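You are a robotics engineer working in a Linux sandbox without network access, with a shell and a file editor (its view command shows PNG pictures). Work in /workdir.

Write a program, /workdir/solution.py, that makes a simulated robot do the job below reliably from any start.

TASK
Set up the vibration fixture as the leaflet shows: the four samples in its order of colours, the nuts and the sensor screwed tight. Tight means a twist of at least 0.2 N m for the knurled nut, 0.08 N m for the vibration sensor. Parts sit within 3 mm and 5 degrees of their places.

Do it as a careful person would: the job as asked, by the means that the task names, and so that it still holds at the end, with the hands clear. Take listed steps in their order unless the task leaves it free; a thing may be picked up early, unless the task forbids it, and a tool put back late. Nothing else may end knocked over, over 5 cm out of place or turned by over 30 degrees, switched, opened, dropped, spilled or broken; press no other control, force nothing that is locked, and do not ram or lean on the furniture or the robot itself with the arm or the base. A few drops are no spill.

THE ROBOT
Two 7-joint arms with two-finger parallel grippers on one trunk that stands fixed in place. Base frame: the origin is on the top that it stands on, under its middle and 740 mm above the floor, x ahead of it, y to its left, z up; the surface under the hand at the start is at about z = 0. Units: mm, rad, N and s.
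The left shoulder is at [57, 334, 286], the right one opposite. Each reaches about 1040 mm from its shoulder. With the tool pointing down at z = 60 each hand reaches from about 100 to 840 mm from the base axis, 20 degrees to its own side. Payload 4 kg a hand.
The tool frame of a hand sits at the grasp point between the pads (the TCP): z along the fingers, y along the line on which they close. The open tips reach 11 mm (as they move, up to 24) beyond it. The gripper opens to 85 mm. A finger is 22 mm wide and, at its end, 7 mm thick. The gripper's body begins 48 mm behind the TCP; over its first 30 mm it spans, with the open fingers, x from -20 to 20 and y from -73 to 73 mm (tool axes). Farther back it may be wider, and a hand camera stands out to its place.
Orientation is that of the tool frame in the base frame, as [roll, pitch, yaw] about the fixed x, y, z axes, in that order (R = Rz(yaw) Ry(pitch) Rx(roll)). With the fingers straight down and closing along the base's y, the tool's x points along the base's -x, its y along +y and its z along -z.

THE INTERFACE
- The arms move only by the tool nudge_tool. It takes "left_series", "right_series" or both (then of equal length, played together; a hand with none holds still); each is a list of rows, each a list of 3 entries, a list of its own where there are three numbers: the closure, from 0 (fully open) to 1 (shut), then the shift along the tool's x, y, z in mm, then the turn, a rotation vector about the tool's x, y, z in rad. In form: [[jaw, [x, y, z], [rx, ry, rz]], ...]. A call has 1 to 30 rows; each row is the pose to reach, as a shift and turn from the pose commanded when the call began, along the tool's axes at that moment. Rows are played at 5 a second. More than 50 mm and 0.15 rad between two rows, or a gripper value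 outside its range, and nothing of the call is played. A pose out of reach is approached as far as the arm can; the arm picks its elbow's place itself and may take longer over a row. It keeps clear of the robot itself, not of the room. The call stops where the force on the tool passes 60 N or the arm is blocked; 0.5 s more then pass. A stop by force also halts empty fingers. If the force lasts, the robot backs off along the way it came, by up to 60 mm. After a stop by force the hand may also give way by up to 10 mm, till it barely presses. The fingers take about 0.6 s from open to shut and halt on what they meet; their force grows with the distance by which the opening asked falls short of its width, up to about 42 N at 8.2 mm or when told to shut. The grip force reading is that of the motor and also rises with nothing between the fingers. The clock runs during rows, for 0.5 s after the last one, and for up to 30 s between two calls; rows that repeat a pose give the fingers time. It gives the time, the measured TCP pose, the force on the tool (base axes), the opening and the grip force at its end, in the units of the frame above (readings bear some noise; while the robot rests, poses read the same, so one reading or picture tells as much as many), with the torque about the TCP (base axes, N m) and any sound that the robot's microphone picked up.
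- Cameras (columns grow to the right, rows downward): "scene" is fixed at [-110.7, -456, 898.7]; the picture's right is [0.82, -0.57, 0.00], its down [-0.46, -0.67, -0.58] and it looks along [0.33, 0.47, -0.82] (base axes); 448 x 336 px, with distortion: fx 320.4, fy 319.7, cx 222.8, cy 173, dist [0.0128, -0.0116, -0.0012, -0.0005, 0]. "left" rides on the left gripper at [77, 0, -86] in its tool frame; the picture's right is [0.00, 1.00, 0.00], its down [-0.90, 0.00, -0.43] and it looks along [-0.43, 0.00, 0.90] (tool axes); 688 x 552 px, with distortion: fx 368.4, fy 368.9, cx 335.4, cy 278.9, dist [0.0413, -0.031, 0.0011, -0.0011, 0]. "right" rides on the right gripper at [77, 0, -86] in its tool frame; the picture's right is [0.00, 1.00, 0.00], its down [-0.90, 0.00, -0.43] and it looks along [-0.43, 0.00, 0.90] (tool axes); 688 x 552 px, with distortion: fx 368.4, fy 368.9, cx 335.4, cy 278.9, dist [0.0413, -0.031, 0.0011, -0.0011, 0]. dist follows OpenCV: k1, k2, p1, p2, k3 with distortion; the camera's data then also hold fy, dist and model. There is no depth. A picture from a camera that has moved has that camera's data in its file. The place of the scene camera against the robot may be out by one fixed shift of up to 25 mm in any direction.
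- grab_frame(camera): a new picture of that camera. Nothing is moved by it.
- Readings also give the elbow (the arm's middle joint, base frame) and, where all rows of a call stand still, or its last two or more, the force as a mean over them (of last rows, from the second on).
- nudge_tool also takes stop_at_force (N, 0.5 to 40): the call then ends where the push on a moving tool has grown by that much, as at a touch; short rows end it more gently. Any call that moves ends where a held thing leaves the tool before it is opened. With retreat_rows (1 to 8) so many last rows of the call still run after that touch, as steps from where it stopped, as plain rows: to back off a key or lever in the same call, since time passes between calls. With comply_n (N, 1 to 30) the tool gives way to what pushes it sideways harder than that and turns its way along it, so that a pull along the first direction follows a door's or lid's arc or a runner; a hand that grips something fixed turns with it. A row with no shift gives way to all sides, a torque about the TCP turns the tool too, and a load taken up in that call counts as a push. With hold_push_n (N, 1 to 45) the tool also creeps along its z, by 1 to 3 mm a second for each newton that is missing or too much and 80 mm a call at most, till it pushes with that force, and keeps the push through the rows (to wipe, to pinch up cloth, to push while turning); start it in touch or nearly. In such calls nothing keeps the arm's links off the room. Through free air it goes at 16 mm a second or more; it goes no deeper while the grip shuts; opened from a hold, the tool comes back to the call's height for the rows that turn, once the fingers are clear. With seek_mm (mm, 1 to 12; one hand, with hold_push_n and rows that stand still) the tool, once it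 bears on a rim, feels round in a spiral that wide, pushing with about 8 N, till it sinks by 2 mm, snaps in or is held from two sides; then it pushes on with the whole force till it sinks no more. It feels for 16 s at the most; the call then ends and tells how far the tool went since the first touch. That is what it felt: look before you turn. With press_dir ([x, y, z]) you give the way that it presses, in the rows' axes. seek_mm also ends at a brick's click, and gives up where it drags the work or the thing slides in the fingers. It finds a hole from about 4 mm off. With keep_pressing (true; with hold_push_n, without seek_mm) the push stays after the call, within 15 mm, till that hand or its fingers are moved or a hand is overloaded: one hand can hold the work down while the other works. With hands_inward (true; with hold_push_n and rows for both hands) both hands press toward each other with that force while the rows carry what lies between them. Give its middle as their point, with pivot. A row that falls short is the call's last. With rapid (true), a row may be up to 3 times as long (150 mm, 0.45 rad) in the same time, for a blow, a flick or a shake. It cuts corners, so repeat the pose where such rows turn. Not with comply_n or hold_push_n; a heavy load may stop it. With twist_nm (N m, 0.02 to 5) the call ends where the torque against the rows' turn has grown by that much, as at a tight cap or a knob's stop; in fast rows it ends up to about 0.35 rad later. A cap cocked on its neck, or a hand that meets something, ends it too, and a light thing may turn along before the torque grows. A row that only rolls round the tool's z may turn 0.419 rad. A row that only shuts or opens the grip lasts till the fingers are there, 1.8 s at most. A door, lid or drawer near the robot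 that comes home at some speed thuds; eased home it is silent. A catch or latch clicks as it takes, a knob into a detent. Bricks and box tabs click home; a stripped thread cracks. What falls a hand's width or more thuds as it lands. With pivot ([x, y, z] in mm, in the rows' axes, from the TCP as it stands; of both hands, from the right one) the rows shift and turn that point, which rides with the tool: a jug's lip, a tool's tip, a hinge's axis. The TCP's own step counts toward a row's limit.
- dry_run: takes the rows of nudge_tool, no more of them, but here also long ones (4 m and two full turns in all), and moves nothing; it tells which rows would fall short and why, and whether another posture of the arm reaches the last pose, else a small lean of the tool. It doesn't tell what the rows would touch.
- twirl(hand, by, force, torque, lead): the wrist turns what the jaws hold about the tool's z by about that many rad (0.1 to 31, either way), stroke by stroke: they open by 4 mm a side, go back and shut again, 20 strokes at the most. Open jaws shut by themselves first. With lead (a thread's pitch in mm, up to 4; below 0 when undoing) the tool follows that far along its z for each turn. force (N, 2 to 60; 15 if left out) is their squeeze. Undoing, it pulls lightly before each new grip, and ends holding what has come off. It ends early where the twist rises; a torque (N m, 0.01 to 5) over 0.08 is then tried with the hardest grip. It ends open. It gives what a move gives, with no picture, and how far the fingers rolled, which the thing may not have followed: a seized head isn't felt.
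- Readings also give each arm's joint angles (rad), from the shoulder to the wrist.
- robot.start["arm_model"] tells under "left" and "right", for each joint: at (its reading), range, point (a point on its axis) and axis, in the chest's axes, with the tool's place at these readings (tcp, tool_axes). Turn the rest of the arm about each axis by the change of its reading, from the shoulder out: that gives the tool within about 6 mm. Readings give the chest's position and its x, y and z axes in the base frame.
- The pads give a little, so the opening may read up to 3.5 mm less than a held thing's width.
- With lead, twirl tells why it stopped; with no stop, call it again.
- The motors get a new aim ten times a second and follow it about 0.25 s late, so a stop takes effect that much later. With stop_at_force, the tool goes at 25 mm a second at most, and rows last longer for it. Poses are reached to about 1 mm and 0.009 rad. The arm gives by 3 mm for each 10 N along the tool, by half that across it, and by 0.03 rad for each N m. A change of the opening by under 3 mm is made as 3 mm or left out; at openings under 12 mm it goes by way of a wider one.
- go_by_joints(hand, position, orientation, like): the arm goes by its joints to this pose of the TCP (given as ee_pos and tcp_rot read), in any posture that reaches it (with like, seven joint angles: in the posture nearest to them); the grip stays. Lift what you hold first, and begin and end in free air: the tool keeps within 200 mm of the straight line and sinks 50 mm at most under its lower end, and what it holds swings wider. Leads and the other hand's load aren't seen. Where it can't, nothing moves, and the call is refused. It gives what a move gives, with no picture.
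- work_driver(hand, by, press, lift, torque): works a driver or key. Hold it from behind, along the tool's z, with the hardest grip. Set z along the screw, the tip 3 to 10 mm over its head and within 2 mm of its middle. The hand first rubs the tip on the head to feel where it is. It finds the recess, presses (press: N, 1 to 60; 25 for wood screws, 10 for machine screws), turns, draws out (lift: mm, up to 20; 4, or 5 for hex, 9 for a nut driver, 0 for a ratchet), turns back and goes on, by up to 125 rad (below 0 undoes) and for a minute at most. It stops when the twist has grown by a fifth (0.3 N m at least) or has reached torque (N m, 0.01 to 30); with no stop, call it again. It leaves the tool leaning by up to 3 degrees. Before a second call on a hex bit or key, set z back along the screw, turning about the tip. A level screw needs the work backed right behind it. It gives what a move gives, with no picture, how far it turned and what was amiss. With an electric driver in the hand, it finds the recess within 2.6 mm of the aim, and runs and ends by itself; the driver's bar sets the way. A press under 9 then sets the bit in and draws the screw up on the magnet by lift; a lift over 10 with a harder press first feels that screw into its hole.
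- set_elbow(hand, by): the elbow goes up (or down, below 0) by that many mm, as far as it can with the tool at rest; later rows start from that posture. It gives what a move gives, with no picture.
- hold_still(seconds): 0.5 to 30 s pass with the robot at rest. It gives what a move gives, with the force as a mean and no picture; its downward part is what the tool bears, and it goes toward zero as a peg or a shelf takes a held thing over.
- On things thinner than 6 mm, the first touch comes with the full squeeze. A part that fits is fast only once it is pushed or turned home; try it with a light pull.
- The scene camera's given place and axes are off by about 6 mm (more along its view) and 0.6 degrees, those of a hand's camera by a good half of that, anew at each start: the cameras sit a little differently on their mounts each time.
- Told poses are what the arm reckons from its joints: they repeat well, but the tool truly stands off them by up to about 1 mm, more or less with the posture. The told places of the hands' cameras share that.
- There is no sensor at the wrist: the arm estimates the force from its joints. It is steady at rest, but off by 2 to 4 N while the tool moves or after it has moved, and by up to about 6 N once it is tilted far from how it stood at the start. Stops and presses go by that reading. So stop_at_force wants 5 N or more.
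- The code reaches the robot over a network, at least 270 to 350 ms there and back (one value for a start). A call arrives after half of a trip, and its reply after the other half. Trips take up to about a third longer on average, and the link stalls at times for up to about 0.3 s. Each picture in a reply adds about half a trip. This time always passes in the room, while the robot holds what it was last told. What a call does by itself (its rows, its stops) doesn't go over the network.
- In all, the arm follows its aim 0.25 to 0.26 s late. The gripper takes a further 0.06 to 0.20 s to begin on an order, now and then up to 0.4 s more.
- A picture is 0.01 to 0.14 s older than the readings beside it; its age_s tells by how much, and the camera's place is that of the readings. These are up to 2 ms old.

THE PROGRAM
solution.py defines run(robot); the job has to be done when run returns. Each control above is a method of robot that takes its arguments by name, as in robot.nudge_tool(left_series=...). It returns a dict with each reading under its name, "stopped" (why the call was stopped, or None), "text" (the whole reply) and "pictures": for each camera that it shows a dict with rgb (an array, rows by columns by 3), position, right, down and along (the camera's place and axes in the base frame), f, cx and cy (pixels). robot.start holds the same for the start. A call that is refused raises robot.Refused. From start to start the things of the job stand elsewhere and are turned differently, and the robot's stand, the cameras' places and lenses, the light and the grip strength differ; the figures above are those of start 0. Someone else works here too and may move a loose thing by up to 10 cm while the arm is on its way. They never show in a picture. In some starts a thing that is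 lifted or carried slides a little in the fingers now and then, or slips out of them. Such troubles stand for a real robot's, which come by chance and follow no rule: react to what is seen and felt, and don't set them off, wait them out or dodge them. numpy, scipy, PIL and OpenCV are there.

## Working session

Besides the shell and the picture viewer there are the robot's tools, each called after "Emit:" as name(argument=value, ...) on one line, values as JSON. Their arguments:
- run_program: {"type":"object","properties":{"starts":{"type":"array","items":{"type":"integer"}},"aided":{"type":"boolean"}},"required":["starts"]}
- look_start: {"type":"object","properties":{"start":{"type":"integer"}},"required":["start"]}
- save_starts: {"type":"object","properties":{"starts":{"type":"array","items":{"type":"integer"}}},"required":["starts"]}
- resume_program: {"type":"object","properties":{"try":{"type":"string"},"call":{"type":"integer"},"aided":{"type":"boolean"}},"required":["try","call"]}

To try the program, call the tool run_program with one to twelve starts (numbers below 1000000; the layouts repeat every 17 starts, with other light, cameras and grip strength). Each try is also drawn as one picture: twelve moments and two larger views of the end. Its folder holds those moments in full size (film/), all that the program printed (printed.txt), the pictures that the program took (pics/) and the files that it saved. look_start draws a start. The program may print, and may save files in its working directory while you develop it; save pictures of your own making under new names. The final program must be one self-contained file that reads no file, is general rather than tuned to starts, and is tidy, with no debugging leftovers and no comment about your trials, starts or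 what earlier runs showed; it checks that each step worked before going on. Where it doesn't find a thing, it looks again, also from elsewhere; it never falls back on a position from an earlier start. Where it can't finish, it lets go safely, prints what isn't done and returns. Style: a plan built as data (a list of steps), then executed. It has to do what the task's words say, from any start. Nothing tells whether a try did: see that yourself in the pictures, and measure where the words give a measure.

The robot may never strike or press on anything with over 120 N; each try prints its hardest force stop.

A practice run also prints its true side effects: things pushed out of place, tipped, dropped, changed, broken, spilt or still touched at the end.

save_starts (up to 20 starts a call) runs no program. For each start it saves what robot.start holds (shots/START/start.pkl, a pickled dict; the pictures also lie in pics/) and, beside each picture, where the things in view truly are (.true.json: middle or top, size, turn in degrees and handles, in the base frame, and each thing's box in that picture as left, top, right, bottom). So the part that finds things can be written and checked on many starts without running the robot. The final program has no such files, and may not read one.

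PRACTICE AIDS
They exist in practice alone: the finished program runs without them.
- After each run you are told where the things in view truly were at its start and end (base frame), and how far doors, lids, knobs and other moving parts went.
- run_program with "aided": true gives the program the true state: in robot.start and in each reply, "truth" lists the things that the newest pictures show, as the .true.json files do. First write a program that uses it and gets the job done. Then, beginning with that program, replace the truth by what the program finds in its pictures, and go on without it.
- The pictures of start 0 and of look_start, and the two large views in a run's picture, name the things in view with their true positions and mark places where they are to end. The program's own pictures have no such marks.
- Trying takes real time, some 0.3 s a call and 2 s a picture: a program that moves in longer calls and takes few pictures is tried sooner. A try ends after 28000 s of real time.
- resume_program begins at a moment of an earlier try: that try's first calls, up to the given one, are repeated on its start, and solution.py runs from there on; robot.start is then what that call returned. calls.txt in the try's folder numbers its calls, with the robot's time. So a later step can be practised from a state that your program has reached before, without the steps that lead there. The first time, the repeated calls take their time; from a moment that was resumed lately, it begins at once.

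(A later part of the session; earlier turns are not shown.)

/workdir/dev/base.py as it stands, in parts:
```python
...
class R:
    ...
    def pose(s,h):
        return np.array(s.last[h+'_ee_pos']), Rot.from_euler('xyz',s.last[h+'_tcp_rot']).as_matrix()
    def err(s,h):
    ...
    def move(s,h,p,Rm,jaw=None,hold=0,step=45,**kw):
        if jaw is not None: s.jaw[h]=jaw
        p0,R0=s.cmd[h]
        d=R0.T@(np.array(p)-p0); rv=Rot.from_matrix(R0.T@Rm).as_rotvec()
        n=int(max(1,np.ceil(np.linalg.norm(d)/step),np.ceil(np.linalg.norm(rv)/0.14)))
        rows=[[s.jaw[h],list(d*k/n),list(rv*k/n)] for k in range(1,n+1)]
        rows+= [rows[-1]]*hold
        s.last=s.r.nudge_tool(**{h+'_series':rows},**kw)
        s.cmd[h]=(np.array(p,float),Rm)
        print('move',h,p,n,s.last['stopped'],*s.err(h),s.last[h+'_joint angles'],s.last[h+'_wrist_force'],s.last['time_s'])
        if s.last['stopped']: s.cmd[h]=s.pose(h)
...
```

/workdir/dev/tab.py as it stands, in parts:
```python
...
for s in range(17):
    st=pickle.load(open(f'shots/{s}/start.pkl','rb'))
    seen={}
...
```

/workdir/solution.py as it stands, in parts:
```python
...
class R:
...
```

View /workdir/dev/m1.png

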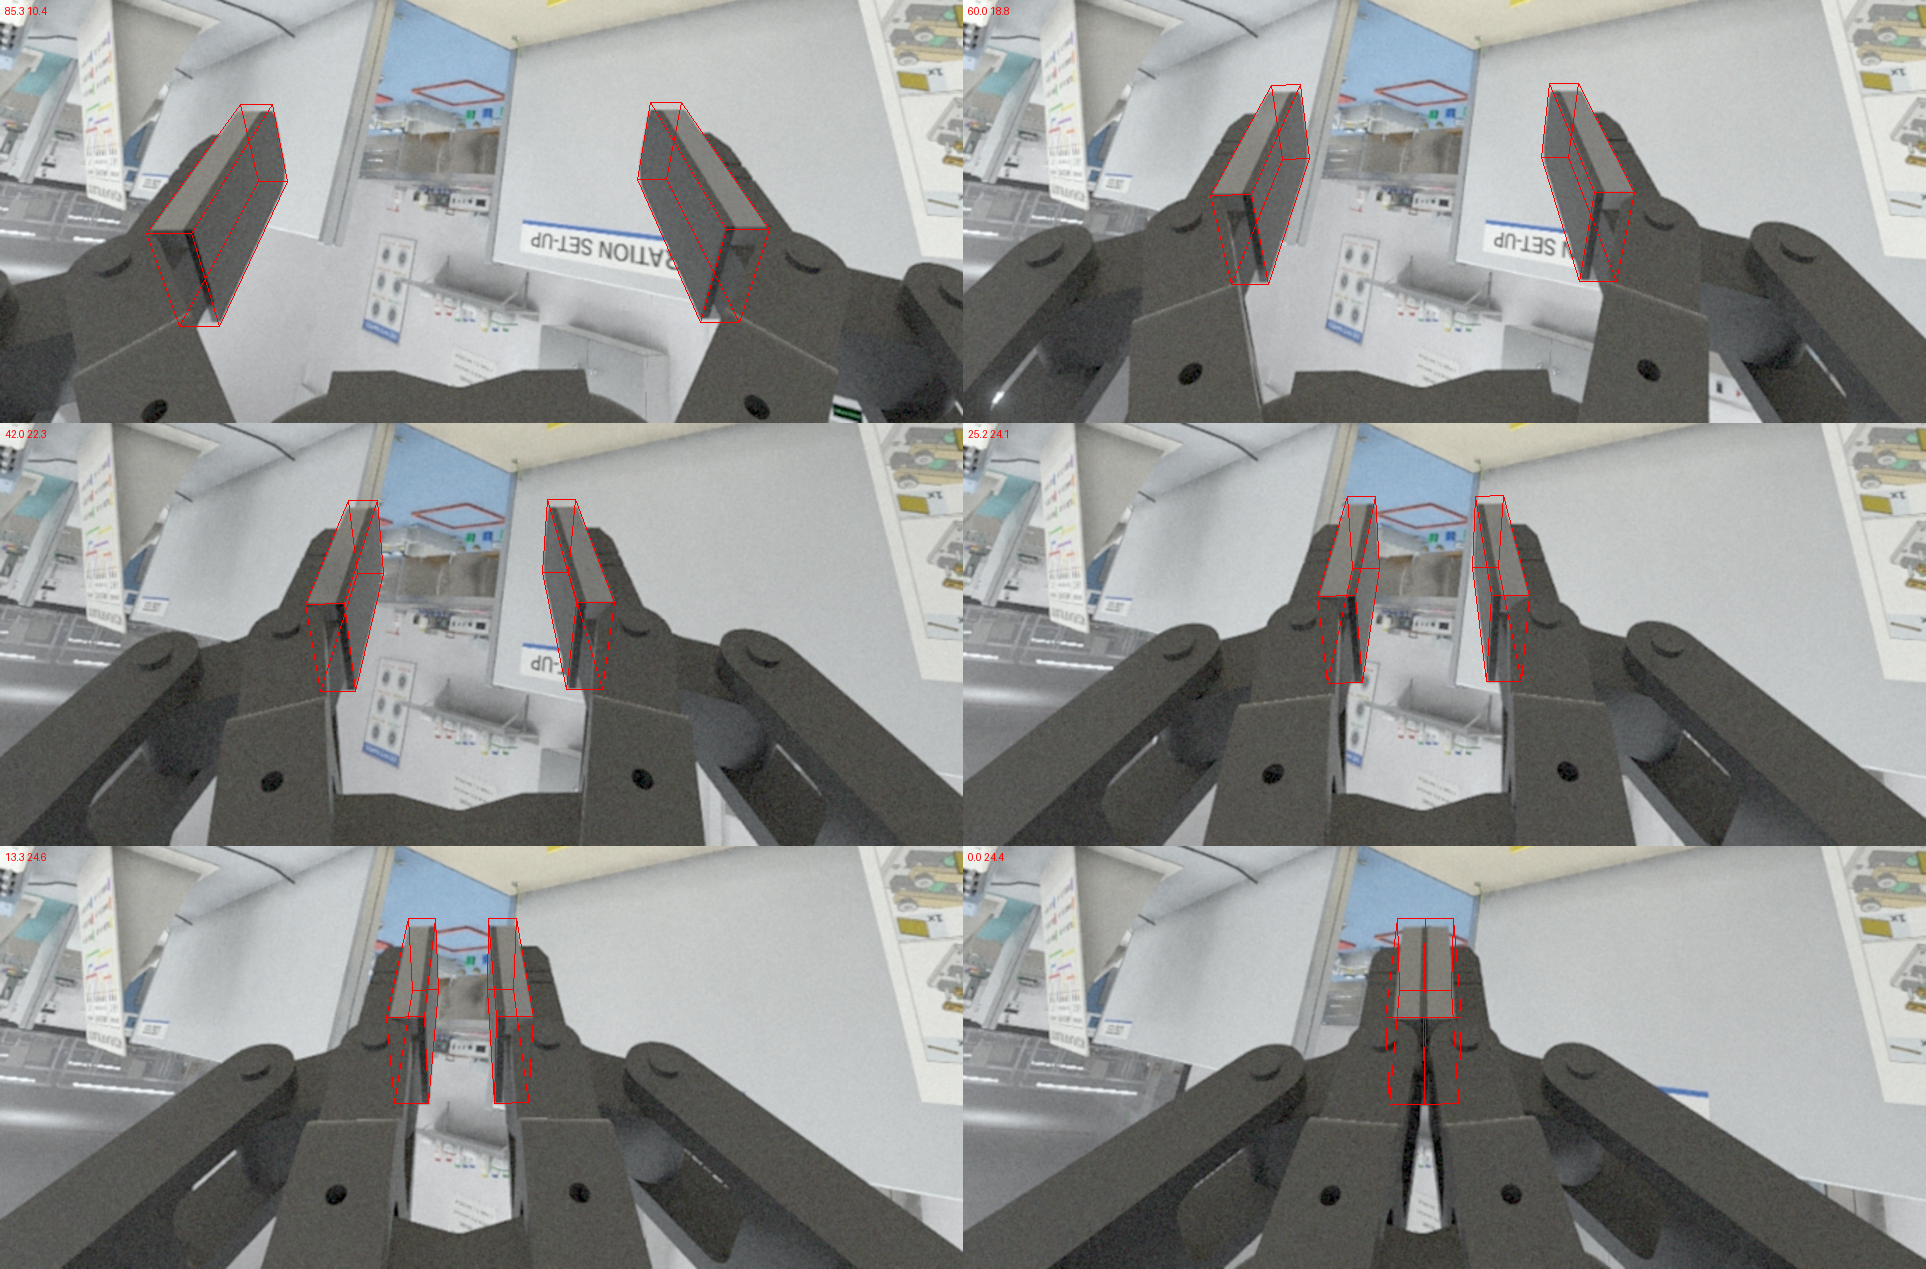

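```bash
cd /workdir; mkdir -p dev/src; cat > dev/src/a_geometry.py <<'E'
"""Sets up the vibration fixture as its leaflet shows.

The hand cameras are calibrated on the hole pattern of the base plate, the parts are found by
fitting their shapes to the pictures, and the job is a list of steps (see `plan`) that are
carried out and checked one by one. Units: mm, rad, N. Poses are 4 x 4 matrices.
"""
import itertools
from collections import namedtuple
from dataclasses import dataclass, field

import cv2
import numpy as np
from numpy.linalg import inv, norm
from scipy.optimize import least_squares
from scipy.spatial import ConvexHull
from scipy.spatial.transform import Rotation

PI = np.pi
RANDOM = np.random.default_rng(0)


class Trouble(Exception):
    """Something did not work out; the step that met it may be tried again."""


# ---------------------------------------------------------------------------------------------
# Geometry
# ---------------------------------------------------------------------------------------------

def frame(position=(0, 0, 0), turn=(0, 0, 0)):
    """Pose, or stack of poses, from a position and a rotation vector."""
    position, turn = np.broadcast_arrays(np.asarray(position, float), np.asarray(turn, float))
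    pose = np.tile(np.eye(4), position.shape[:-1] + (1, 1))
    pose[..., :3, :3] = Rotation.from_rotvec(np.array(turn)).as_matrix()
    pose[..., :3, 3] = position
    return pose


def shift(x=0, y=0, z=0):
    return frame((x, y, z))


def about(x=0, y=0, z=0):
    return frame(turn=(x, y, z))


def apply(pose, points):
    """Points (n, 3) carried by a pose or by each of a stack of poses."""
    return np.asarray(points) @ np.swapaxes(pose[..., :3, :3], -1, -2) + pose[..., None, :3, 3]


def origin(pose):
    return pose[..., :3, 3]


def turn_of(pose):
    return Rotation.from_matrix(pose[..., :3, :3]).as_rotvec()


def heading(pose):
    return np.arctan2(pose[1, 0], pose[0, 0])


def wrap(angle):
    return (angle + PI) % (2 * PI) - PI


def gap(first, second):
    """Distance and angle between two poses."""
    between = inv(first) @ second
    return norm(origin(between)), norm(turn_of(between))


def moved_to(pose, position):
    return shift(*(position - origin(pose))) @ pose


def pointing_down(yaw=0, pitch=0, roll=0):
    """Tool orientation. At yaw 0 the camera is on the robot's side and looks ahead;
    a positive pitch swings the fingers away from the camera's side."""
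    return about(z=yaw) @ about(y=-pitch) @ about(x=roll) @ about(y=PI)


def yaw_and_lean(tool):
    """Splits a tool orientation into a turn about the vertical and a lean away from it."""
    axis = np.cross(tool[:3, 2], (0, 0, 1))
    lean = axis / max(norm(axis), 1e-9) * np.arccos(np.clip(-tool[2, 2], -1, 1))
    return heading(frame(turn=-lean) @ tool @ about(y=PI)), lean


def glide(start, goal, long_way=False, step=30.0, turn_step=0.11):
    """Tool poses along the straight line from start to goal, turning the short or the long way."""
    (yaw0, lean0), (yaw1, lean1) = yaw_and_lean(start), yaw_and_lean(goal)
    spin = wrap(yaw1 - yaw0)
    if long_way:
        spin -= np.copysign(2 * PI, spin)
    way = origin(goal) - origin(start)
    count = max(1, int(np.ceil(max(norm(way) / step, (abs(spin) + norm(lean1 - lean0)) / turn_step))))
    share = np.arange(1, count + 1)[:, None] / count
    return (frame(origin(start) + share * way, lean0 + share * (lean1 - lean0))
            @ frame(turn=(yaw0 + share * spin) * (0, 0, 1)) @ about(y=PI))


Box = namedtuple("Box", "pose half radius", defaults=(0.0,))
Box.__doc__ = "An obstacle: a box with these half sizes, grown all round by a radius."


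def box(low, high, radius=0.0):
    low, high = np.array(low, float), np.array(high, float)
    return Box(frame((low + high) / 2), (high - low) / 2, radius)


def rod(start, end, radius):
    start, end = np.array(start, float), np.array(end, float)
    turn = Rotation.align_vectors([end - start], [(0, 0, 1)])[0].as_rotvec()
    return Box(frame((start + end) / 2, turn), np.array((0, 0, norm(end - start) / 2)), radius)


def placed(pose, boxes):
    return [Box(pose @ one.pose, one.half, one.radius) for one in boxes]


def clearance(centres, radii, boxes, enough=60.0):
    """Least distance, up to `enough`, from each set of balls (..., n, 3) to the boxes."""
    least = np.full(centres.shape[:-2], enough)
    middle = centres.reshape(-1, 3).mean(0)
    extent = norm(centres.reshape(-1, 3) - middle, axis=1).max() + np.max(radii) + enough
    for one in boxes:
        if norm(origin(one.pose) - middle) > extent + norm(one.half) + one.radius:
            continue
        out = np.abs((centres - origin(one.pose)) @ one.pose[:3, :3]) - one.half
        distance = norm(np.maximum(out, 0), axis=-1) + np.minimum(out.max(-1), 0)
        least = np.minimum(least, (distance - radii).min(-1) - one.radius)
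    return least


def hidden(eye, points, boxes, margin=0.0):
    """Which of the points have a box between them and the eye, or lie in one."""
    found = np.zeros(len(points), bool)
    for one in boxes:
        start = (eye - origin(one.pose)) @ one.pose[:3, :3]
        way = (points - eye) @ one.pose[:3, :3] + 1e-9
        half = one.half + one.radius + margin
        low, high = (-half - start) / way, (half - start) / way
        enter, leave = np.minimum(low, high).max(1), np.maximum(low, high).min(1)
        found |= (enter < leave) & (enter < 1) & (leave > 0)
    return found


E
cat > dev/src/b_body.py <<'E'
# ---------------------------------------------------------------------------------------------
# The robot's body
# ---------------------------------------------------------------------------------------------

SIDE = {"left": 1, "right": -1}
UPPER_ARM, FOREARM, WRIST_TO_TCP = 421.0, 314.0, 310.0
JOINT_LIMIT = np.array((3.054, 2.199, 3.054, 2.531, 3.054, 2.042, 3.054))
SWIVELS = np.radians(np.arange(-75, 76, 15))
FULL_OPENING = 85.0
CAMERA_AT = np.array((77.0, 0.0, -86.0))

MAST = [Box(shift(z=10), np.array((0, 0, 15.0)), 48), box((-85, -15, 90), (70, 15, 100), 14),
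        rod((6, 0, 100), (-158, 0, 718), 22), rod((-150, 0, 790), (-90, 0, 810), 70)]


def shoulder(side):
    return np.array((60.0, 330.0 * SIDE[side], 286.0))


def column(side):
    """The fixed foot of an arm, and the shoulder that turns on it."""
    x, y, z = shoulder(side)
    return [rod((x, y, 0), (x, y, z), 47), box((x - 62, y - 30, 0), (x, y + 30, 120)),
            rod((x, y, z - 45), (x, y, z), 62)]


def tip_reach(opening):
    """How far the finger tips stand out beyond the TCP."""
    return np.sqrt(57.15 ** 2 - (opening / 2 - 4.9) ** 2) - 33.0


def finger_boxes(opening):
    """The gripper as the hand camera sees it, in the tool frame."""
    tip, inner = tip_reach(opening), opening / 2
    one = [box((-11, inner, tip - 38), (11, inner + 7, tip - 2)),
           box((-8, inner + 5, tip - 40), (8, inner + 14, tip - 9)),
           box((-14, inner + 2, tip - 58), (14, inner + 26, tip - 38)),
           box((-20, inner - 2, -80), (20, inner + 24, tip - 50)),
           box((-14, inner + 16, -90), (14, 78, tip - 48))]
    return one + placed(about(z=PI), one) + [box((-38, -42, -140), (38, 42, -74))]


def hand_balls(opening):
    """Centres and radii of balls that fill the hand up to the wrist, in the tool frame."""
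    tip, inner = tip_reach(opening), opening / 2
    half = [(x, inner + 3.5, tip - back, 3.5) for x in (-7.5, -2.5, 2.5, 7.5) for back in (3.5, 9, 17, 26, 35)]
    half += [(x, inner + 8, tip - back, 5) for x in (-3, 3) for back in (16, 24, 32)]
    half += [(0, inner + 13, tip - 47, 13), (0, inner + 17, tip - 62, 16), (0, 55, -72, 19), (0, 25, -68, 20),
             (55, 22, -155, 25)]
    balls = half + [(x, -y, z, radius) for x, y, z, radius in half]
    balls += [(82, 0, -98, 22), (58, 0, -115, 20), (0, 0, -WRIST_TO_TCP, 52)]
    balls += [(0, 0, z, 40) for z in (-105, -140, -180, -220, -265)]
    balls = np.array(balls, float)
    return balls[:, :3], balls[:, 3]


def euler_zyz(turns, sign):
    """The angles of three joints (roll, bend, roll) for these rotations, with the bend's sign given."""
    return (np.arctan2(sign * turns[..., 1, 2], sign * turns[..., 0, 2]),
            sign * np.arccos(np.clip(turns[..., 2, 2], -1, 1)),
            np.arctan2(sign * turns[..., 2, 1], -sign * turns[..., 2, 0]))


def postures(side, tools):
    """Joint angles (n, swivels, 7) and elbows for n tool poses, with the elbow up; and the wrists."""
    wrist = origin(tools) - WRIST_TO_TCP * tools[:, :3, 2]
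    reach = wrist - shoulder(side)
    length = norm(reach, axis=1, keepdims=True)
    along = reach / length
    length = np.clip(length, UPPER_ARM - FOREARM + 1, UPPER_ARM + FOREARM - 1)
    across = np.cross(along, (0, 0, 1.0))
    across /= norm(across, axis=1, keepdims=True) + 1e-9
    foot = (UPPER_ARM ** 2 - FOREARM ** 2 + length ** 2) / (2 * length)
    out = np.cos(SWIVELS)[:, None] * np.cross(across, along)[:, None] + np.sin(SWIVELS)[:, None] * across[:, None]
    upper = ((foot * along)[:, None] + np.sqrt(UPPER_ARM ** 2 - foot ** 2)[:, None] * out) / UPPER_ARM
    lower = ((length * along)[:, None] - UPPER_ARM * upper) / FOREARM
    hinge = np.cross(upper, lower)
    hinge /= norm(hinge, axis=-1, keepdims=True)
    upper_axes = np.stack((np.cross(hinge, upper), hinge, upper), -1)
    lower_axes = np.stack((np.cross(hinge, lower), hinge, lower), -1)
    in_wrist = np.swapaxes(lower_axes, -1, -2) @ (tools[:, None, :3, :3] * (-1, -1, 1))
    first = euler_zyz(upper_axes, np.where(upper_axes[..., 2, 0] < 0, 1, -1))
    last = euler_zyz(in_wrist, np.where(in_wrist[..., 0, 2] > -0.6 * np.abs(in_wrist[..., 1, 2]), 1, -1))
    bend = np.arccos(np.clip((upper * lower).sum(-1), -1, 1))
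    sign = SIDE[side]
    joints = np.stack((*first, bend, *last), -1) * (-sign, 1, sign, 1, sign, 1, sign)
    return joints, shoulder(side) + UPPER_ARM * upper, wrist


def best_postures(side, tools, obstacles):
    """For each tool pose the strain of its easiest posture (inf if it has none) and that posture."""
    joints, elbow, wrist = postures(side, tools)
    share = np.linspace(0, 1, 6)[:, None]
    upper = shoulder(side) + share[2:] * (elbow - shoulder(side))[..., None, :]
    lower = elbow[..., None, :] + share[1:] * (wrist[:, None] - elbow)[..., None, :]
    room = clearance(np.concatenate((upper, lower), -2), 48.0, obstacles)
    spare = (JOINT_LIMIT - np.abs(joints)) / (1, 1, 1, 0.3, 1, 0.6, 1.5)
    strain = ((np.maximum(0.6 - spare, 0) ** 2).sum(-1) * 8 + 0.6 * SWIVELS ** 2 + (1 - room / 60) ** 2
              + 6 * np.maximum(0.4 - joints[..., 5], 0).clip(0, 0.4) + 6 * np.maximum(0.7 - joints[..., 3], 0))
    strain[(spare.min(-1) < 0.08) | (room < 0) | (joints[..., 3] < 0.3) | (elbow[..., 2] < 380)] = np.inf
    best = strain.argmin(1)
    rows = np.arange(len(tools))
    return strain[rows, best], joints[rows, best]


E
cat > dev/t.py <<'E'
exec(open('dev/src/a_geometry.py').read()+open('dev/src/b_body.py').read())
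import pickle,time
np.set_printoptions(precision=2,suppress=True,linewidth=200)
for s in(0,2,8,10):
  st=pickle.load(open(f'shots/{s}/start.pkl','rb'))
  for h in SIDE:
    T=frame(st[h+'_ee_pos'],Rotation.from_euler('xyz',st[h+'_tcp_rot']).as_rotvec())
    j,e,w=postures(h,T[None]); k=norm(e[0]-st[h+'_elbow'],axis=1).argmin()
    print(h,j[0,k],np.array(st[h+'_joint angles']),best_postures(h,T[None],MAST))
T=shift(300,0,100)@pointing_down(1,.3,.2); G=shift(400,100,100)@pointing_down(-2,-.5,0)
g=glide(T,G,True); print(len(g),gap(g[-1],G),gap(g[0],T),max(gap(a,b)[1] for a,b in zip(g,g[1:])))
t=time.time(); best_postures('left',np.repeat(g,30,0),MAST+column('right')); print(len(g)*30,time.time()-t)
E
python3 dev/t.py
```

```text
left [ 2.43 -0.51  1.49  1.55  0.51  1.63  2.22] [-0.66  0.46 -1.5   1.52  0.46  1.58  2.32] (array([0.39]), array([[ 2.43, -0.51,  1.49,  1.55,  0.51,  1.63,  2.22]]))
right [-0.3   0.24 -0.88  1.46  0.18  1.53  2.57] [-0.26  0.26 -0.83  1.44  0.19  1.53  2.58] (array([0.34]), array([[-0.53,  0.37, -1.31,  1.46,  0.36,  1.58,  2.38]]))
left [ 0.5   0.54 -0.41  0.94  0.21  1.7   2.31] [ 0.6   0.53 -0.2   0.94  0.1   1.68  2.38] (array([0.13]), array([[ 0.5 ,  0.54, -0.41,  0.94,  0.21,  1.7 ,  2.31]]))
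right [-1.56  0.41  0.    1.41  0.    1.33 -1.58] [-1.51  0.4   0.08  1.41 -0.03  1.33 -1.55] (array([0.]), array([[-1.56,  0.41,  0.  ,  1.41,  0.  ,  1.33, -1.58]]))
left [ 0.51  0.22  0.94  1.48 -0.18  1.53 -2.72] [ 0.54  0.19  0.95  1.5  -0.15  1.52 -2.73] (array([0.5]), array([[-2.38, -0.51, -1.54,  1.48, -0.51,  1.66, -2.35]]))
right [ 0.8   0.38  0.    1.51 -0.    1.25  2.34] [ 0.8   0.38 -0.    1.51  0.    1.25  2.34] (array([0.04]), array([[ 0.43,  0.43, -0.56,  1.51,  0.23,  1.27,  2.13]]))
left [-0.29  0.25 -0.87  1.53  0.19  1.45  2.56] [-0.07  0.22 -0.56  1.52  0.12  1.44  2.65] (array([0.31]), array([[-0.53,  0.38, -1.3 ,  1.53,  0.37,  1.51,  2.36]]))
right [-0.22  0.27 -0.81  1.55  0.2   1.4   2.54] [-0.31  0.34 -0.98  1.53  0.28  1.42  2.46] (array([0.28]), array([[-0.46,  0.4 , -1.25,  1.55,  0.38,  1.46,  2.34]]))
32 (np.float64(8.163514517232825e-14), np.float64(4.4371181269345e-16)) (np.float64(4.419417382415848), np.float64(0.10314313203902992)) 0.1031429182320415
960 0.05365347862243652
```

```bash
cd /workdir; python3 - <<'E'
s=open('dev/src/b_body.py').read()
s=s.replace("""    first = euler_zyz(upper_axes, np.where(upper_axes[..., 2, 0] < 0, 1, -1))
""","""    ahead, aside = (upper[..., :2] * along[:, None, :2]).sum(-1), (upper * across[:, None]).sum(-1)
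    first = euler_zyz(upper_axes, np.where(ahead > -0.5 * np.abs(aside), 1, -1))
""")
open('dev/src/b_body.py','w').write(s)
E
cat dev/src/a_geometry.py dev/src/b_body.py > solution.py; cat >> solution.py <<'E'
import time,pickle
np.set_printoptions(precision=2,suppress=True,linewidth=200)
def run(robot):
    S={'r':robot.start}
    def tool(h): return frame(S['r'][h+'_ee_pos'],Rotation.from_euler('xyz',S['r'][h+'_tcp_rot']).as_rotvec())
    def rows(h,P,j=0):
        rel=inv(tool(h))@np.array(P); return [[j,p.tolist(),r.tolist()] for p,r in zip(origin(rel),turn_of(rel))]
    def dry(h,P,tag):
        t=time.time(); r=robot.dry_run(**{h+'_series':rows(h,P)}); print('DRY',tag,round(time.time()-t,1),r['text'])
    def gbj(h,T,like=None):
        t=time.time(); t0=S['r']['time_s']
        try:
            kw={} if like is None else dict(like=[float(x) for x in like])
            S['r']=robot.go_by_joints(hand=h,position=origin(T).tolist(),orientation=Rotation.from_matrix(T[:3,:3]).as_euler('xyz').tolist(),**kw)
            print('GBJ',h,round(time.time()-t,1),round(S['r']['time_s']-t0,1),S['r']['stopped'],gap(T,tool(h)),like,S['r'][h+'_joint angles'])
        except robot.Refused as e: print('GBJ refused',e)
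    def go(h,T,j=0,**kw):
        P=glide(tool(h),T,**kw)
        for i in range(0,len(P),25): S['r']=robot.nudge_tool(**{h+'_series':rows(h,P[i:i+25],j)})
        print('GO',h,S['r']['stopped'],np.array(gap(T,tool(h)))*(1,1000),S['r'][h+'_joint angles'],[l for l in S['r']['text'].split('\n') if 'reach' in l])
    L=tool('left')
    dry('left',[L@about(z=-a) for a in(1,2,2.8,3.4,4,4.6)],'wrap')
    dry('left',[L@about(z=a) for a in(1,2)],'limit')
    park=shift(220,600,480)@pointing_down(2.6)
    gbj('left',park,best_postures('left',park[None],MAST)[1][0])
    T=shift(300,-300,250)@pointing_down(-1.57)
    gbj('right',T,best_postures('right',T[None],MAST)[1][0])
    for yaw,p in((PI,0),(PI,.3),(PI,.6),(0,-.3),(0,-.6),(PI/2,0)):
        G=shift(141,-349,26)@pointing_down(yaw,p); dry('right',glide(tool('right'),G,step=60,turn_step=.3),f'nut {yaw:.1f} {p} {best_postures("right",G[None],MAST)[0]}')
    for x in(200,170,150,130,110):
        G=shift(x,0,26)@pointing_down(-PI/2); dry('right',glide(tool('right'),G,step=60,turn_step=.3),f'mast {x} {clearance(apply(G,hand_balls(85)[0]),hand_balls(85)[1],MAST):.0f}')
    for y in(-130,-110,-90,-70):
        G=shift(20,y,26)@pointing_down(-PI); dry('right',glide(tool('right'),G,step=60,turn_step=.3),f'mast y {y} {clearance(apply(G,hand_balls(85)[0]),hand_balls(85)[1],MAST):.0f} {best_postures("right",G[None],MAST)[0]}')
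    # settling
    G=shift(250,-200,120)@pointing_down(-1.57); go('right',G,.6)
    for k in range(4): go('right',G,.6)
    G=shift(250,-200,45)@pointing_down(-1.57); go('right',G,.6)
    S['r']=robot.nudge_tool(right_series=[[.6,[0,0,2.*k],[0,0,0]] for k in range(1,16)],stop_at_force=5)
    print(S['r']['stopped'],S['r']['right_ee_pos'],S['r']['right_wrist_force'],S['r']['right_grip_width'],tip_reach(S['r']['right_grip_width']))
    go('right',shift(250,-200,200)@pointing_down(-1.57),.6)
E
```

```text
(no output)
```

Emit:
run_program(starts=[10])

```text
start 10: the program ran to its end; ended at 30 s after 27 calls; force stops 0; side effects: none; picture: runs/005_start10/film.png
truly, at the start (base frame, mm): vee saddle middle [359.0, 224.0, 10.0], turned -172.0 degrees; clamp bar middle [366.0, 379.0, 6.0], turned 174.0 degrees; vee saddle middle [325.0, 315.0, 10.0], turned 3.0 degrees; clamp bar middle [191.0, 503.0, 6.0], turned -39.0 degrees; red mated pair middle [145.0, -432.0, 13.0], turned -66.0 degrees; blue mated pair middle [324.0, -131.0, 13.0], turned -66.0 degrees; white mated pair middle [117.0, -169.0, 13.0], turned -172.0 degrees; green mated pair middle [351.0, -282.0, 13.0], turned -177.0 degrees; sensor block middle [418.0, -101.0, 14.0], turned -103.0 degrees; lot tag middle [520.0, -281.0, 31.0], turned -84.0 degrees; knurled nut middle [408.0, 137.0, 8.0], turned 82.0 degrees; knurled nut middle [157.0, -66.0, 8.0], turned 15.0 degrees; knurled nut middle [152.0, -311.0, 8.0], turned -156.0 degrees; knurled nut middle [363.0, -397.0, 8.0], turned -39.0 degrees; vibration sensor middle [437.0, -180.0, 9.0], turned 74.0 degrees; leaflet middle [592.0, 177.0, 133.0], turned -90.0 degrees
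truly, at the end (base frame, mm): vee saddle middle [359.0, 224.0, 10.0], turned -172.0 degrees; clamp bar middle [366.0, 379.0, 6.0], turned 174.0 degrees; vee saddle middle [325.0, 315.0, 10.0], turned 3.0 degrees; clamp bar middle [191.0, 503.0, 6.0], turned -39.0 degrees; red mated pair middle [145.0, -432.0, 13.0], turned -66.0 degrees; blue mated pair middle [324.0, -131.0, 13.0], turned -66.0 degrees; white mated pair middle [117.0, -169.0, 13.0], turned -172.0 degrees; green mated pair middle [351.0, -282.0, 13.0], turned -177.0 degrees; sensor block middle [418.0, -101.0, 14.0], turned -103.0 degrees; lot tag middle [520.0, -281.0, 31.0], turned -84.0 degrees; knurled nut middle [408.0, 137.0, 8.0], turned 82.0 degrees; knurled nut middle [157.0, -66.0, 8.0], turned 15.0 degrees; knurled nut middle [152.0, -311.0, 8.0], turned -156.0 degrees; knurled nut middle [363.0, -397.0, 8.0], turned -39.0 degrees; vibration sensor middle [437.0, -180.0, 9.0], turned 74.0 degrees; tag holder middle [520.0, -281.0, 12.0], turned -84.0 degrees
-0.349, 0.367, 0.105] rad about the base axes)
DRY nut 0.0 -0.6 [1.85] 0.4 right hand would fall short: row 8 (row 8: the arm would meet the robot's body; short by 5.0 mm and 0.035 rad; no clear posture reaches the last pose from here; it does with the tool turned by [-0.157, 0.192, 0.105] rad about the base axes)
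DRY nut 1.6 0 [inf] 0.5 right hand would fall short: row 6, 7, 8, 9, 10, 11 (row 6: joint 4, 7 at its end (1 is at the shoulder); short by 23.0 mm and 0.244 rad; no clear posture reaches the last pose from here)
DRY mast 200 42 0.2 every row is in reach
DRY mast 170 12 0.2 every row is in reach
DRY mast 150 -8 0.3 every row is in reach
DRY mast 130 -28 0.3 every row is in reach
DRY mast 110 -35 0.4 every row is in reach
DRY mast y -130 25 [inf] 0.4 right hand would fall short: row 4, 5, 6, 7 (row 4: joint 4 at its end (1 is at the shoulder); short by 56.0 mm and 0.209 rad; no clear posture reaches the last pose from here; it does with the tool turned by [0.0, -0.262, 0.0] rad about the base axes)
DRY mast y -110 7 [inf] 0.4 right hand would fall short: row 4, 5, 6, 7 (row 4: joint 4 at its end (1 is at the shoulder); short by 47.0 mm and 0.175 rad; no clear posture reaches the last pose from here; it does with the tool turned by [0.0, -0.262, 0.0] rad about the base axes)
DRY mast y -90 -13 [inf] 0.4 right hand would fall short: row 4, 5, 6, 7 (row 4: joint 4 at its end (1 is at the shoulder); short by 30.0 mm and 0.105 rad; no clear posture reaches the last pose from here)
DRY mast y -70 -33 [1.32] 0.5 right hand would fall short: row 5, 6, 8 (row 5: joint 4 at its end (1 is at the shoulder); short by 27.0 mm and 0.105 rad; no clear posture reaches the last pose from here)
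GO right None [1.28 2.92] [0.379, 0.182, -0.243, 2.433, 0.091, 0.534, 0.876] []
GO right None [1.08 2.92] [0.386, 0.182, -0.244, 2.436, 0.091, 0.532, 0.866] []
GO right None [0.46 2.92] [0.384, 0.182, -0.244, 2.433, 0.091, 0.534, 0.869] []
GO right None [0.75 8.5 ] [0.37, 0.18, -0.246, 2.436, 0.077, 0.531, 0.887] []
GO right None [0.97 4.89] [0.368, 0.183, -0.248, 2.431, 0.079, 0.532, 0.894] []
GO right None [1.12 4.76] [0.272, 0.492, -0.419, 2.534, 0.929, 0.243, 0.014] []
stopped in row 13 (right hand): the force on the tool changed by as much as was asked; the commanded pose now lies on the row's line, as far along as the tool got [250.5, -200.5, 23.2] [-0.6, -0.9, -0.6] 34.5 22.79964157590979
GO right None [2.17 7.6 ] [-0.482, 0.913, -2.007, 2.265, 0.817, 1.438, -0.307] []
```

```bash
cd /workdir; cut -c1-420 runs/005*/printed.txt | head -16
```

```text
DRY wrap 0.8 left hand would fall short: row 4, 5, 6 (row 4: joint 6, 7 at its end (1 is at the shoulder); short by 1.0 mm and 1.501 rad; another posture of the arm reaches the last pose)
DRY limit 0.4 left hand would fall short: row 2 (row 2: joint 6, 7 at its end (1 is at the shoulder); short by 2.0 mm and 0.611 rad; another posture of the arm reaches the last pose)
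GBJ left 2.7 4.8 None (np.float64(0.6480740698407678), np.float64(0.0030427613565462844)) [-1.04  0.03  0.    1.28  0.    1.84  1.58] [-0.897, 0.021, 0.15, 1.283, -0.003, 1.838, 1.585]
GBJ right 2.5 3.9 None (np.float64(0.2236067977499373), np.float64(0.0026240988765678995)) [ 0.12 -0.09  0.    2.14  0.    1.09  1.45] [0.103, -0.086, -0.012, 2.138, -0.003, 1.091, 1.457]
DRY nut 3.1 0 [inf] 0.7 right hand would fall short: row 3, 4, 5, 6 (row 3: joint 4 at its end (1 is at the shoulder); short by 10.0 mm and 0.052 rad; no clear posture reaches the last pose from here; it does with the tool turned by [0.0, 0.524, 0.0] rad about the base axes)
DRY nut 3.1 0.3 [inf] 0.4 right hand would fall short: row 5, 6, 7 (row 5: joint 4 at its end (1 is at the shoulder); short by 28.0 mm and 0.157 rad; no clear posture reaches the last pose from here; it does with the tool turned by [0.0, 0.262, 0.0] rad about the base axes)
DRY nut 3.1 0.6 [1.67] 0.3 every row is in reach
DRY nut 0.0 -0.3 [inf] 0.4 right hand would fall short: row 5, 6, 7 (row 5: joint 4 at its end (1 is at the shoulder); short by 28.0 mm and 0.157 rad; no clear posture reaches the last pose from here; it does with the tool turned by [-0.349, 0.367, 0.105] rad about the base axes)
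DRY nut 0.0 -0.6 [1.85] 0.4 right hand would fall short: row 8 (row 8: the arm would meet the robot's body; short by 5.0 mm and 0.035 rad; no clear posture reaches the last pose from here; it does with the tool turned by [-0.157, 0.192, 0.105] rad about the base axes)
DRY nut 1.6 0 [inf] 0.5 right hand would fall short: row 6, 7, 8, 9, 10, 11 (row 6: joint 4, 7 at its end (1 is at the shoulder); short by 23.0 mm and 0.244 rad; no clear posture reaches the last pose from here)
DRY mast 200 42 0.2 every row is in reach
DRY mast 170 12 0.2 every row is in reach
DRY mast 150 -8 0.3 every row is in reach
DRY mast 130 -28 0.3 every row is in reach
DRY mast 110 -35 0.4 every row is in reach
DRY mast y -130 25 [inf] 0.4 right hand would fall short: row 4, 5, 6, 7 (row 4: joint 4 at its end (1 is at the shoulder); short by 56.0 mm and 0.209 rad; no clear posture reaches the last pose from here; it does with the tool turned by [0.0, -0.262, 0.0] rad about the base axes)
```

```bash
cd /workdir; python3 - <<'E'
s=open('dev/src/a_geometry.py').read()
a=s.index('def yaw_and_lean'); b=s.index('Box = namedtuple')
s=s[:a]+'''def station(tool, near_yaw=0.0):
    """A tool pose as x, y, z, the turn about the vertical and two components of the lean from it."""
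    axis = np.cross(tool[:3, 2], (0, 0, 1))
    lean = axis / max(norm(axis), 1e-9) * np.arccos(np.clip(-tool[2, 2], -1, 1))
    yaw = heading(frame(turn=-lean) @ tool @ about(y=PI))
    return np.r_[origin(tool), near_yaw + wrap(yaw - near_yaw), lean[:2]]


def through(stations, step=30.0, turn_step=0.12):
    """Evenly spaced tool poses from the first station (left out) through the others."""
    points = []
    for start, end in zip(stations, stations[1:]):
        way = end - start
        count = int(np.ceil(max(norm(way[:3]) / step, (abs(way[3]) + norm(way[4:])) / turn_step, 1e-6)))
        points += [start + way * row / count for row in range(1, count + 1)]
    points = np.array(points)
    return (frame(points[:, :3], np.c_[points[:, 4:], np.zeros(len(points))])
            @ frame(turn=points[:, 3:4] * (0, 0, 1)) @ about(y=PI))


def glide(start, *goals, step=30.0):
    """Tool poses along straight lines from the start through the goals."""
    stations = [station(start)]
    for goal in goals:
        stations.append(station(goal, stations[-1][3]))
    return through(stations, step)


'''+s[b:]
open('dev/src/a_geometry.py','w').write(s)
s=open('dev/src/b_body.py').read()
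s=s.replace("** 2) - 33.0","** 2) - 32.6").replace("tip - 38), (11, inner + 7, tip - 2))","tip - 38), (11, inner + 7, tip - 2.5))")
open('dev/src/b_body.py','w').write(s)
E
cat > dev/src/e_arm.py <<'E'
# ---------------------------------------------------------------------------------------------
# Moving the arms
# ---------------------------------------------------------------------------------------------

SIGHT_LINE = np.array((-np.sin(0.28), 0, np.cos(0.28)))
HIGH = 430.0


class Arm:
    """One arm with its gripper and camera."""

    def __init__(self, cell, side):
        self.cell, self.side = cell, side
        self.closure = 0.0
        self.mount = np.eye(4)
        self.load, self.hold = None, None
        self.rest = shift(215, 600 * SIDE[side], 480) @ pointing_down(2.0 * SIDE[side])

    def read(self, name):
        return np.array(self.cell.reading[f"{self.side}_{name}"])

    @property
    def tool(self):
        return frame(self.read("ee_pos"), Rotation.from_euler("xyz", self.read("tcp_rot")).as_rotvec())

    @property
    def opening(self):
        return float(self.read("grip_width"))

    @property
    def other(self):
        return self.cell.arms["right" if self.side == "left" else "left"]

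    def links(self, at_rest=False):
        """The moving links as obstacles: as they stand, or as they would at rest."""
        tool = self.rest if at_rest else self.tool
        elbow = shoulder(self.side) + (0, 0, UPPER_ARM) if at_rest else self.read("elbow")
        wrist, palm, tips = apply(tool, [(0, 0, -WRIST_TO_TCP), (0, 0, -120), (0, 0, -50)])
        return [rod(shoulder(self.side), elbow, 55), rod(elbow, wrist, 50), rod(wrist, palm, 50), rod(palm, tips, 90)]

    def robot_around(self, at_rest=True):
        """The parts of the robot that this arm's hand has to keep clear of."""
        return MAST + column("left") + column("right") + self.other.links(at_rest)

    def strain(self, tools, at_rest=True):
        around = MAST[2:] + column(self.other.side) + self.other.links(at_rest)
        return best_postures(self.side, tools, around)

    def balls(self):
        """The hand and what it holds, as balls in the tool frame."""
        centres, radii = hand_balls(min(self.opening, FULL_OPENING))
        if self.load is None:
            return centres, radii
        points = apply(self.hold, self.load.shape.skin)
        return np.vstack((centres, points)), np.r_[radii, np.full(len(points), 3.0)]

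    # Rows

    def rows(self, poses):
        relative = inv(self.tool) @ poses
        rows, previous = [], np.zeros(3)
        for offset, turn in zip(origin(relative), turn_of(relative)):
            other_way = turn * (1 - 2 * PI / max(norm(turn), 1e-9))
            previous = min(turn, other_way, key=lambda choice: norm(choice - previous))
            rows.append([self.closure, offset.tolist(), previous.tolist()])
        return {f"{self.side}_series": rows}

    def reaches(self, poses):
        picked = np.unique(np.linspace(len(poses) - 1, 0, 30).round().astype(int))
        return "would fall short" not in self.cell.call("dry_run", **self.rows(poses[picked]))["text"]

    def play(self, poses, **options):
        """Plays the poses and tells whether a touch that was asked for has ended them."""
        for first in range(0, len(poses), 22):
            reply = self.cell.call("nudge_tool", **self.rows(poses[first:first + 22]), **options)
            stopped = reply["stopped"] or ""
            if "as much as was asked" in stopped:
                return True
            if stopped:
                raise Trouble(f"the {self.side} arm {stopped}")
            if "out of reach" in reply["text"] and gap(self.tool, poses[:first + 22][-1])[0] > 3:
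                raise Trouble(f"the {self.side} arm fell short")
        return False

    def line(self, *goals, step=30.0, **options):
        return self.play(glide(self.tool, *goals, step=step), **options)

    def set_opening(self, opening):
        self.closure = float(np.clip(1 - opening / FULL_OPENING, 0, 1))
        self.play(np.array([self.tool] * 3))

    # Routes

    def route_choices(self, goal):
        """Lists of stations to the goal: direct, over the top, and then by random detours."""
        start = station(self.tool)
        short = station(goal, start[3])
        ends = [short, short - (0, 0, 0, np.copysign(2 * PI, short[3] - start[3]), 0, 0)]
        top = max(start[2], short[2])
        heights = [top] + [height for height in (150, 200, 270, 350, HIGH) if height > top + 20]

        def over(end, height, detour=None):
            rise, fall = np.r_[start[:2], height, start[3:]], np.r_[end[:2], height, end[3:]]
            middle = [] if detour is None else [np.r_[detour, height, (start[3:] + end[3:]) / 2]]
            return [start, rise, *middle, fall, end]

        yield [[start, end] for end in ends] + [over(end, height) for end in ends for height in heights]
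        yield [over(end, height, (x, y)) for end in ends for height in heights[:4]
               for x, y in ((240, 0), (330, 0), (340, 220), (340, -220))]
        for spread in (1, 1, 2, 2, 3, 3):
            detours = []
            for end in ends * 20:
                shares = np.sort(RANDOM.random((2, 1)), axis=0)
                scatter = RANDOM.normal(0, spread, (2, 6)) * (70, 70, 50, 0.3, 0.12, 0.12) + (30, 0, 60, 0, 0, 0)
                detours.append([start, *(start + shares * (end - start) + scatter), end])
            yield detours

    def routes(self, goal):
        """Clear ways to the goal, the easiest first."""
        centres, radii = self.balls()
        things = self.cell.obstacles() + self.robot_around(at_rest=False)
        ends = apply(np.array([self.tool, goal]), centres)
        room_wanted = min(20.0, clearance(ends, radii, things).min() - 2)
        height_wanted = min(60.0, (ends[..., 2] - radii).min() - 2)
        for choices in self.route_choices(goal):
            rated = []
            for stations in choices:
                poses = through(stations, 30.0 if self.load else 45.0)
                balls = apply(through(stations, 15.0), centres)
                if (balls[..., 2] - radii).min() < height_wanted:
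                    continue
                strain, joints = self.strain(poses, at_rest=False)
                roll = np.r_[self.read("joint angles")[6], joints[:, 6]]
                awkward = np.isinf(strain)
                if (np.abs(np.diff(roll[np.r_[True, ~awkward]])) > 4.5).any() or awkward.sum() > 4:
                    continue
                if clearance(balls, radii, things).min() >= room_wanted:
                    rated.append((len(poses) + 2 * np.minimum(strain, 8).sum(), poses))
            yield from (poses for _, poses in sorted(rated, key=lambda pair: pair[0])[:3])

    def follow_route(self, goal, onward):
        for poses in itertools.islice(self.routes(goal), 8):
            if self.reaches(np.concatenate((poses, glide(goal, *onward))) if onward else poses):
                self.play(poses)
                return True
        return False

    def swing_to(self, goal):
        """Goes by the joints, high above everything, into the easiest posture for this pose."""
        strain, joints = self.strain(goal[None], at_rest=False)
        self.cell.call("go_by_joints", hand=self.side, position=origin(goal).tolist(), like=joints[0].tolist(),
                       orientation=Rotation.from_matrix(goal[:3, :3]).as_euler("xyz").tolist())

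    def travel(self, goal, *onward):
        """Brings the tool to the goal, in a posture from which it reaches the onward poses too."""
        if self.follow_route(goal, onward):
            return
        if origin(self.tool)[2] < HIGH - 40:
            above = moved_to(pointing_down(station(self.tool)[3]), (330, 180 * SIDE[self.side], HIGH))
            if not any(self.follow_route(way, ()) for way in (shift(z=HIGH - origin(self.tool)[2]) @ self.tool, above)):
                raise Trouble(f"the {self.side} hand finds no way up")
        self.swing_to(shift(330, 200 * SIDE[self.side], HIGH + 40) @ pointing_down(1.7 * SIDE[self.side]))
        if not self.follow_route(goal, onward):
            raise Trouble(f"the {self.side} hand finds no way to {origin(goal).round()}")

    def park(self):
        if gap(self.tool, self.rest)[0] > 20:
            self.travel(self.rest)

    # Looking

    def view_choices(self, point, distance, lowest=0.0):
        """Tool poses from which the camera sees the point, and what each of them costs."""
        turns = np.array([pointing_down(yaw, pitch, roll) for yaw in np.arange(12) * PI / 6
                          for pitch in (-0.55, -0.28, 0, 0.3, 0.6) for roll in (-0.4, 0, 0.4)])
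        sight = turns[:, :3, :3] @ SIGHT_LINE
        eyes = point - distance * sight
        tools = frame(eyes - turns[:, :3, :3] @ CAMERA_AT) @ turns
        centres, radii = self.balls()
        balls = apply(tools, centres)
        around = self.robot_around()
        cost = self.strain(tools)[0] + 6 * (1 + sight[:, 2]) + 3 * (1 + turns[:, 2, 2])
        cost += 0.3 * norm(turn_of(inv(self.tool) @ tools), axis=1)
        for corner in ((0, 0, 0), (25, 25, 0), (25, -25, 0), (-25, 25, 0), (-25, -25, 0)):
            cost += 2.0 * hidden(point + corner + (0, 0, 5), eyes, around + self.cell.screens())
        cost[clearance(balls, radii, around + self.cell.obstacles()) < 20] = np.inf
        cost[(balls[..., 2] - radii).min(1) < max(lowest, 45)] = np.inf
        return tools, cost


E
cat > dev/hooks.py <<'E'
import time,pickle
np.set_printoptions(precision=2,suppress=True,linewidth=200)
LOG=open('log.txt','w')
def log(*a): print(*a,file=LOG,flush=True)
E
cat dev/src/a_geometry.py dev/src/b_body.py dev/src/e_arm.py dev/hooks.py > solution.py; cat >> solution.py <<'E'
class Cell:
    def __init__(s,robot):
        s.robot=robot; s.reading=robot.start; s.arms={h:Arm(s,h) for h in SIDE}; s.pics=[]; s.boxes=[]
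        for t in robot.start['truth']:
            if t['name']=='leaflet': s.leaf=shift(*t['centre'][:2],0)@about(z=np.radians(t['yaw']+90))
        s.boxes=placed(s.leaf,[box((-60,-210,0),(100,210,265)),box((-100,-210,0),(100,210,90)),box((110,-700,0),(400,700,345)),box((-430,-280,0),(-200,50,85))])
    def call(s,name,**k):
        t=time.time(); r=getattr(s.robot,name)(**k)
        if 'time_s' in r: s.reading=r
        log(name,round(time.time()-t,1),r.get('time_s'),r['stopped'],r['text'][:200] if name=='dry_run' else '')
        return r
    def obstacles(s): return s.boxes
    def screens(s): return []
    def grab(s,h,tag):
        s.pics.append(dict(s.call('grab_frame',camera=h)['pictures'][h],hand=h,tag=tag,reading={k:v for k,v in s.reading.items() if k not in('pictures','truth')}))
def run(robot):
    c=Cell(robot); L,R=c.arms['left'],c.arms['right']
    def view(a,t,yaw,pitch,d,tag,roll=0):
        T=pointing_down(yaw,pitch,roll); T=shift(*(np.array(t)-T[:3,:3]@(CAMERA_AT+d*SIGHT_LINE)))@T
        ce,ra=a.balls(); B=apply(T,ce)
        if np.isinf(a.strain(T[None])[0][0]) or clearance(B,ra,c.obstacles()+a.robot_around())<10 or (B[:,2]-ra).min()<25: print('skip',tag,yaw,pitch); return
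        try: a.travel(T); c.grab(a.side,tag)
        except Trouble as e: print(tag,e)
    R.park(); a=L
    for yaw,p in((0,-.28),(1.57,.1),(3.1,-.28)): view(a,(275,50,18),yaw,p,270,'plate')
    view(a,(325,315,10),1.57,-.28,200,'saddle');view(a,(359,224,10),1.57,.5,210,'saddle');view(a,(366,379,10),1.57,.0,200,'bar')
    view(a,(408,137,8),0,-.28,170,'nut'); view(a,(408,137,8),0.5,.5,190,'nut')
    for t,n in(((214,94,18),'pins'),((209,0,25),'slot'),((267,-45,60),'stud')):
        for yaw,p in((0,-.28),(1.57,.4),(3.14,.5)): view(a,t,yaw,p,220,n)
    for yaw,p in((3.14,.6),(3.8,.5)): view(a,(0,0,60),yaw,p,380,'mast')
    view(a,(60,-330,100),-1.2,.6,420,'col'); view(a,(500,177,120),0,.3,420,'leaf');view(a,(540,387,120),-1.,.3,420,'leaf')
    L.park(); a=R
    for yaw,p in((0,-.28),(-1.57,.1),(-3.1,-.28)): view(a,(275,50,18),yaw,p,270,'plate')
    for t,n in(([418,-101,14],'block'),([437,-180,9],'sensor'),([351,-282,13],'green'),([520,-281,31],'tag')):
        for yaw,p in((0,-.28),(-1.57,.3),(0,.45),(-3.1,.45)): view(a,t,yaw,p,175,n)
    view(a,(0,0,60),-4.4,.6,380,'mast'); view(a,(-20,0,60),1.57,.6,330,'mast')
    R.park()
    pickle.dump(c.pics,open('pics.pkl','wb'))
E
```

```text
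(no output)
```

Emit:
run_program(starts=[10], aided=true)

```text
start 10: the program ran to its end; ended at 250 s after 133 calls; force stops 0; side effects: none; picture: runs/006_start10/film.png
truly, at the start (base frame, mm): vee saddle middle [359.0, 224.0, 10.0], turned -172.0 degrees; clamp bar middle [366.0, 379.0, 6.0], turned 174.0 degrees; vee saddle middle [325.0, 315.0, 10.0], turned 3.0 degrees; clamp bar middle [191.0, 503.0, 6.0], turned -39.0 degrees; red mated pair middle [145.0, -432.0, 13.0], turned -66.0 degrees; blue mated pair middle [324.0, -131.0, 13.0], turned -66.0 degrees; white mated pair middle [117.0, -169.0, 13.0], turned -172.0 degrees; green mated pair middle [351.0, -282.0, 13.0], turned -177.0 degrees; sensor block middle [418.0, -101.0, 14.0], turned -103.0 degrees; lot tag middle [520.0, -281.0, 31.0], turned -84.0 degrees; knurled nut middle [408.0, 137.0, 8.0], turned 82.0 degrees; knurled nut middle [157.0, -66.0, 8.0], turned 15.0 degrees; knurled nut middle [152.0, -311.0, 8.0], turned -156.0 degrees; knurled nut middle [363.0, -397.0, 8.0], turned -39.0 degrees; vibration sensor middle [437.0, -180.0, 9.0], turned 74.0 degrees; leaflet middle [592.0, 177.0, 133.0], turned -90.0 degrees
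truly, at the end (base frame, mm): vee saddle middle [359.0, 224.0, 10.0], turned -172.0 degrees; clamp bar middle [366.0, 379.0, 6.0], turned 174.0 degrees; vee saddle middle [325.0, 315.0, 10.0], turned 3.0 degrees; clamp bar middle [191.0, 503.0, 6.0], turned -39.0 degrees; red mated pair middle [145.0, -432.0, 13.0], turned -66.0 degrees; blue mated pair middle [324.0, -131.0, 13.0], turned -66.0 degrees; white mated pair middle [117.0, -169.0, 13.0], turned -172.0 degrees; green mated pair middle [351.0, -282.0, 13.0], turned -177.0 degrees; sensor block middle [418.0, -101.0, 14.0], turned -103.0 degrees; lot tag middle [520.0, -281.0, 31.0], turned -84.0 degrees; knurled nut middle [408.0, 137.0, 8.0], turned 82.0 degrees; knurled nut middle [157.0, -66.0, 8.0], turned 15.0 degrees; knurled nut middle [152.0, -311.0, 8.0], turned -156.0 degrees; knurled nut middle [363.0, -397.0, 8.0], turned -39.0 degrees; vibration sensor middle [437.0, -180.0, 9.0], turned 74.0 degrees
skip nut 0 -0.28
skip nut 0.5 0.5
skip col -1.2 0.6
skip block -1.57 0.3
skip green 0 0.45
skip mast -4.4 0.6
skip mast 1.57 0.6
```

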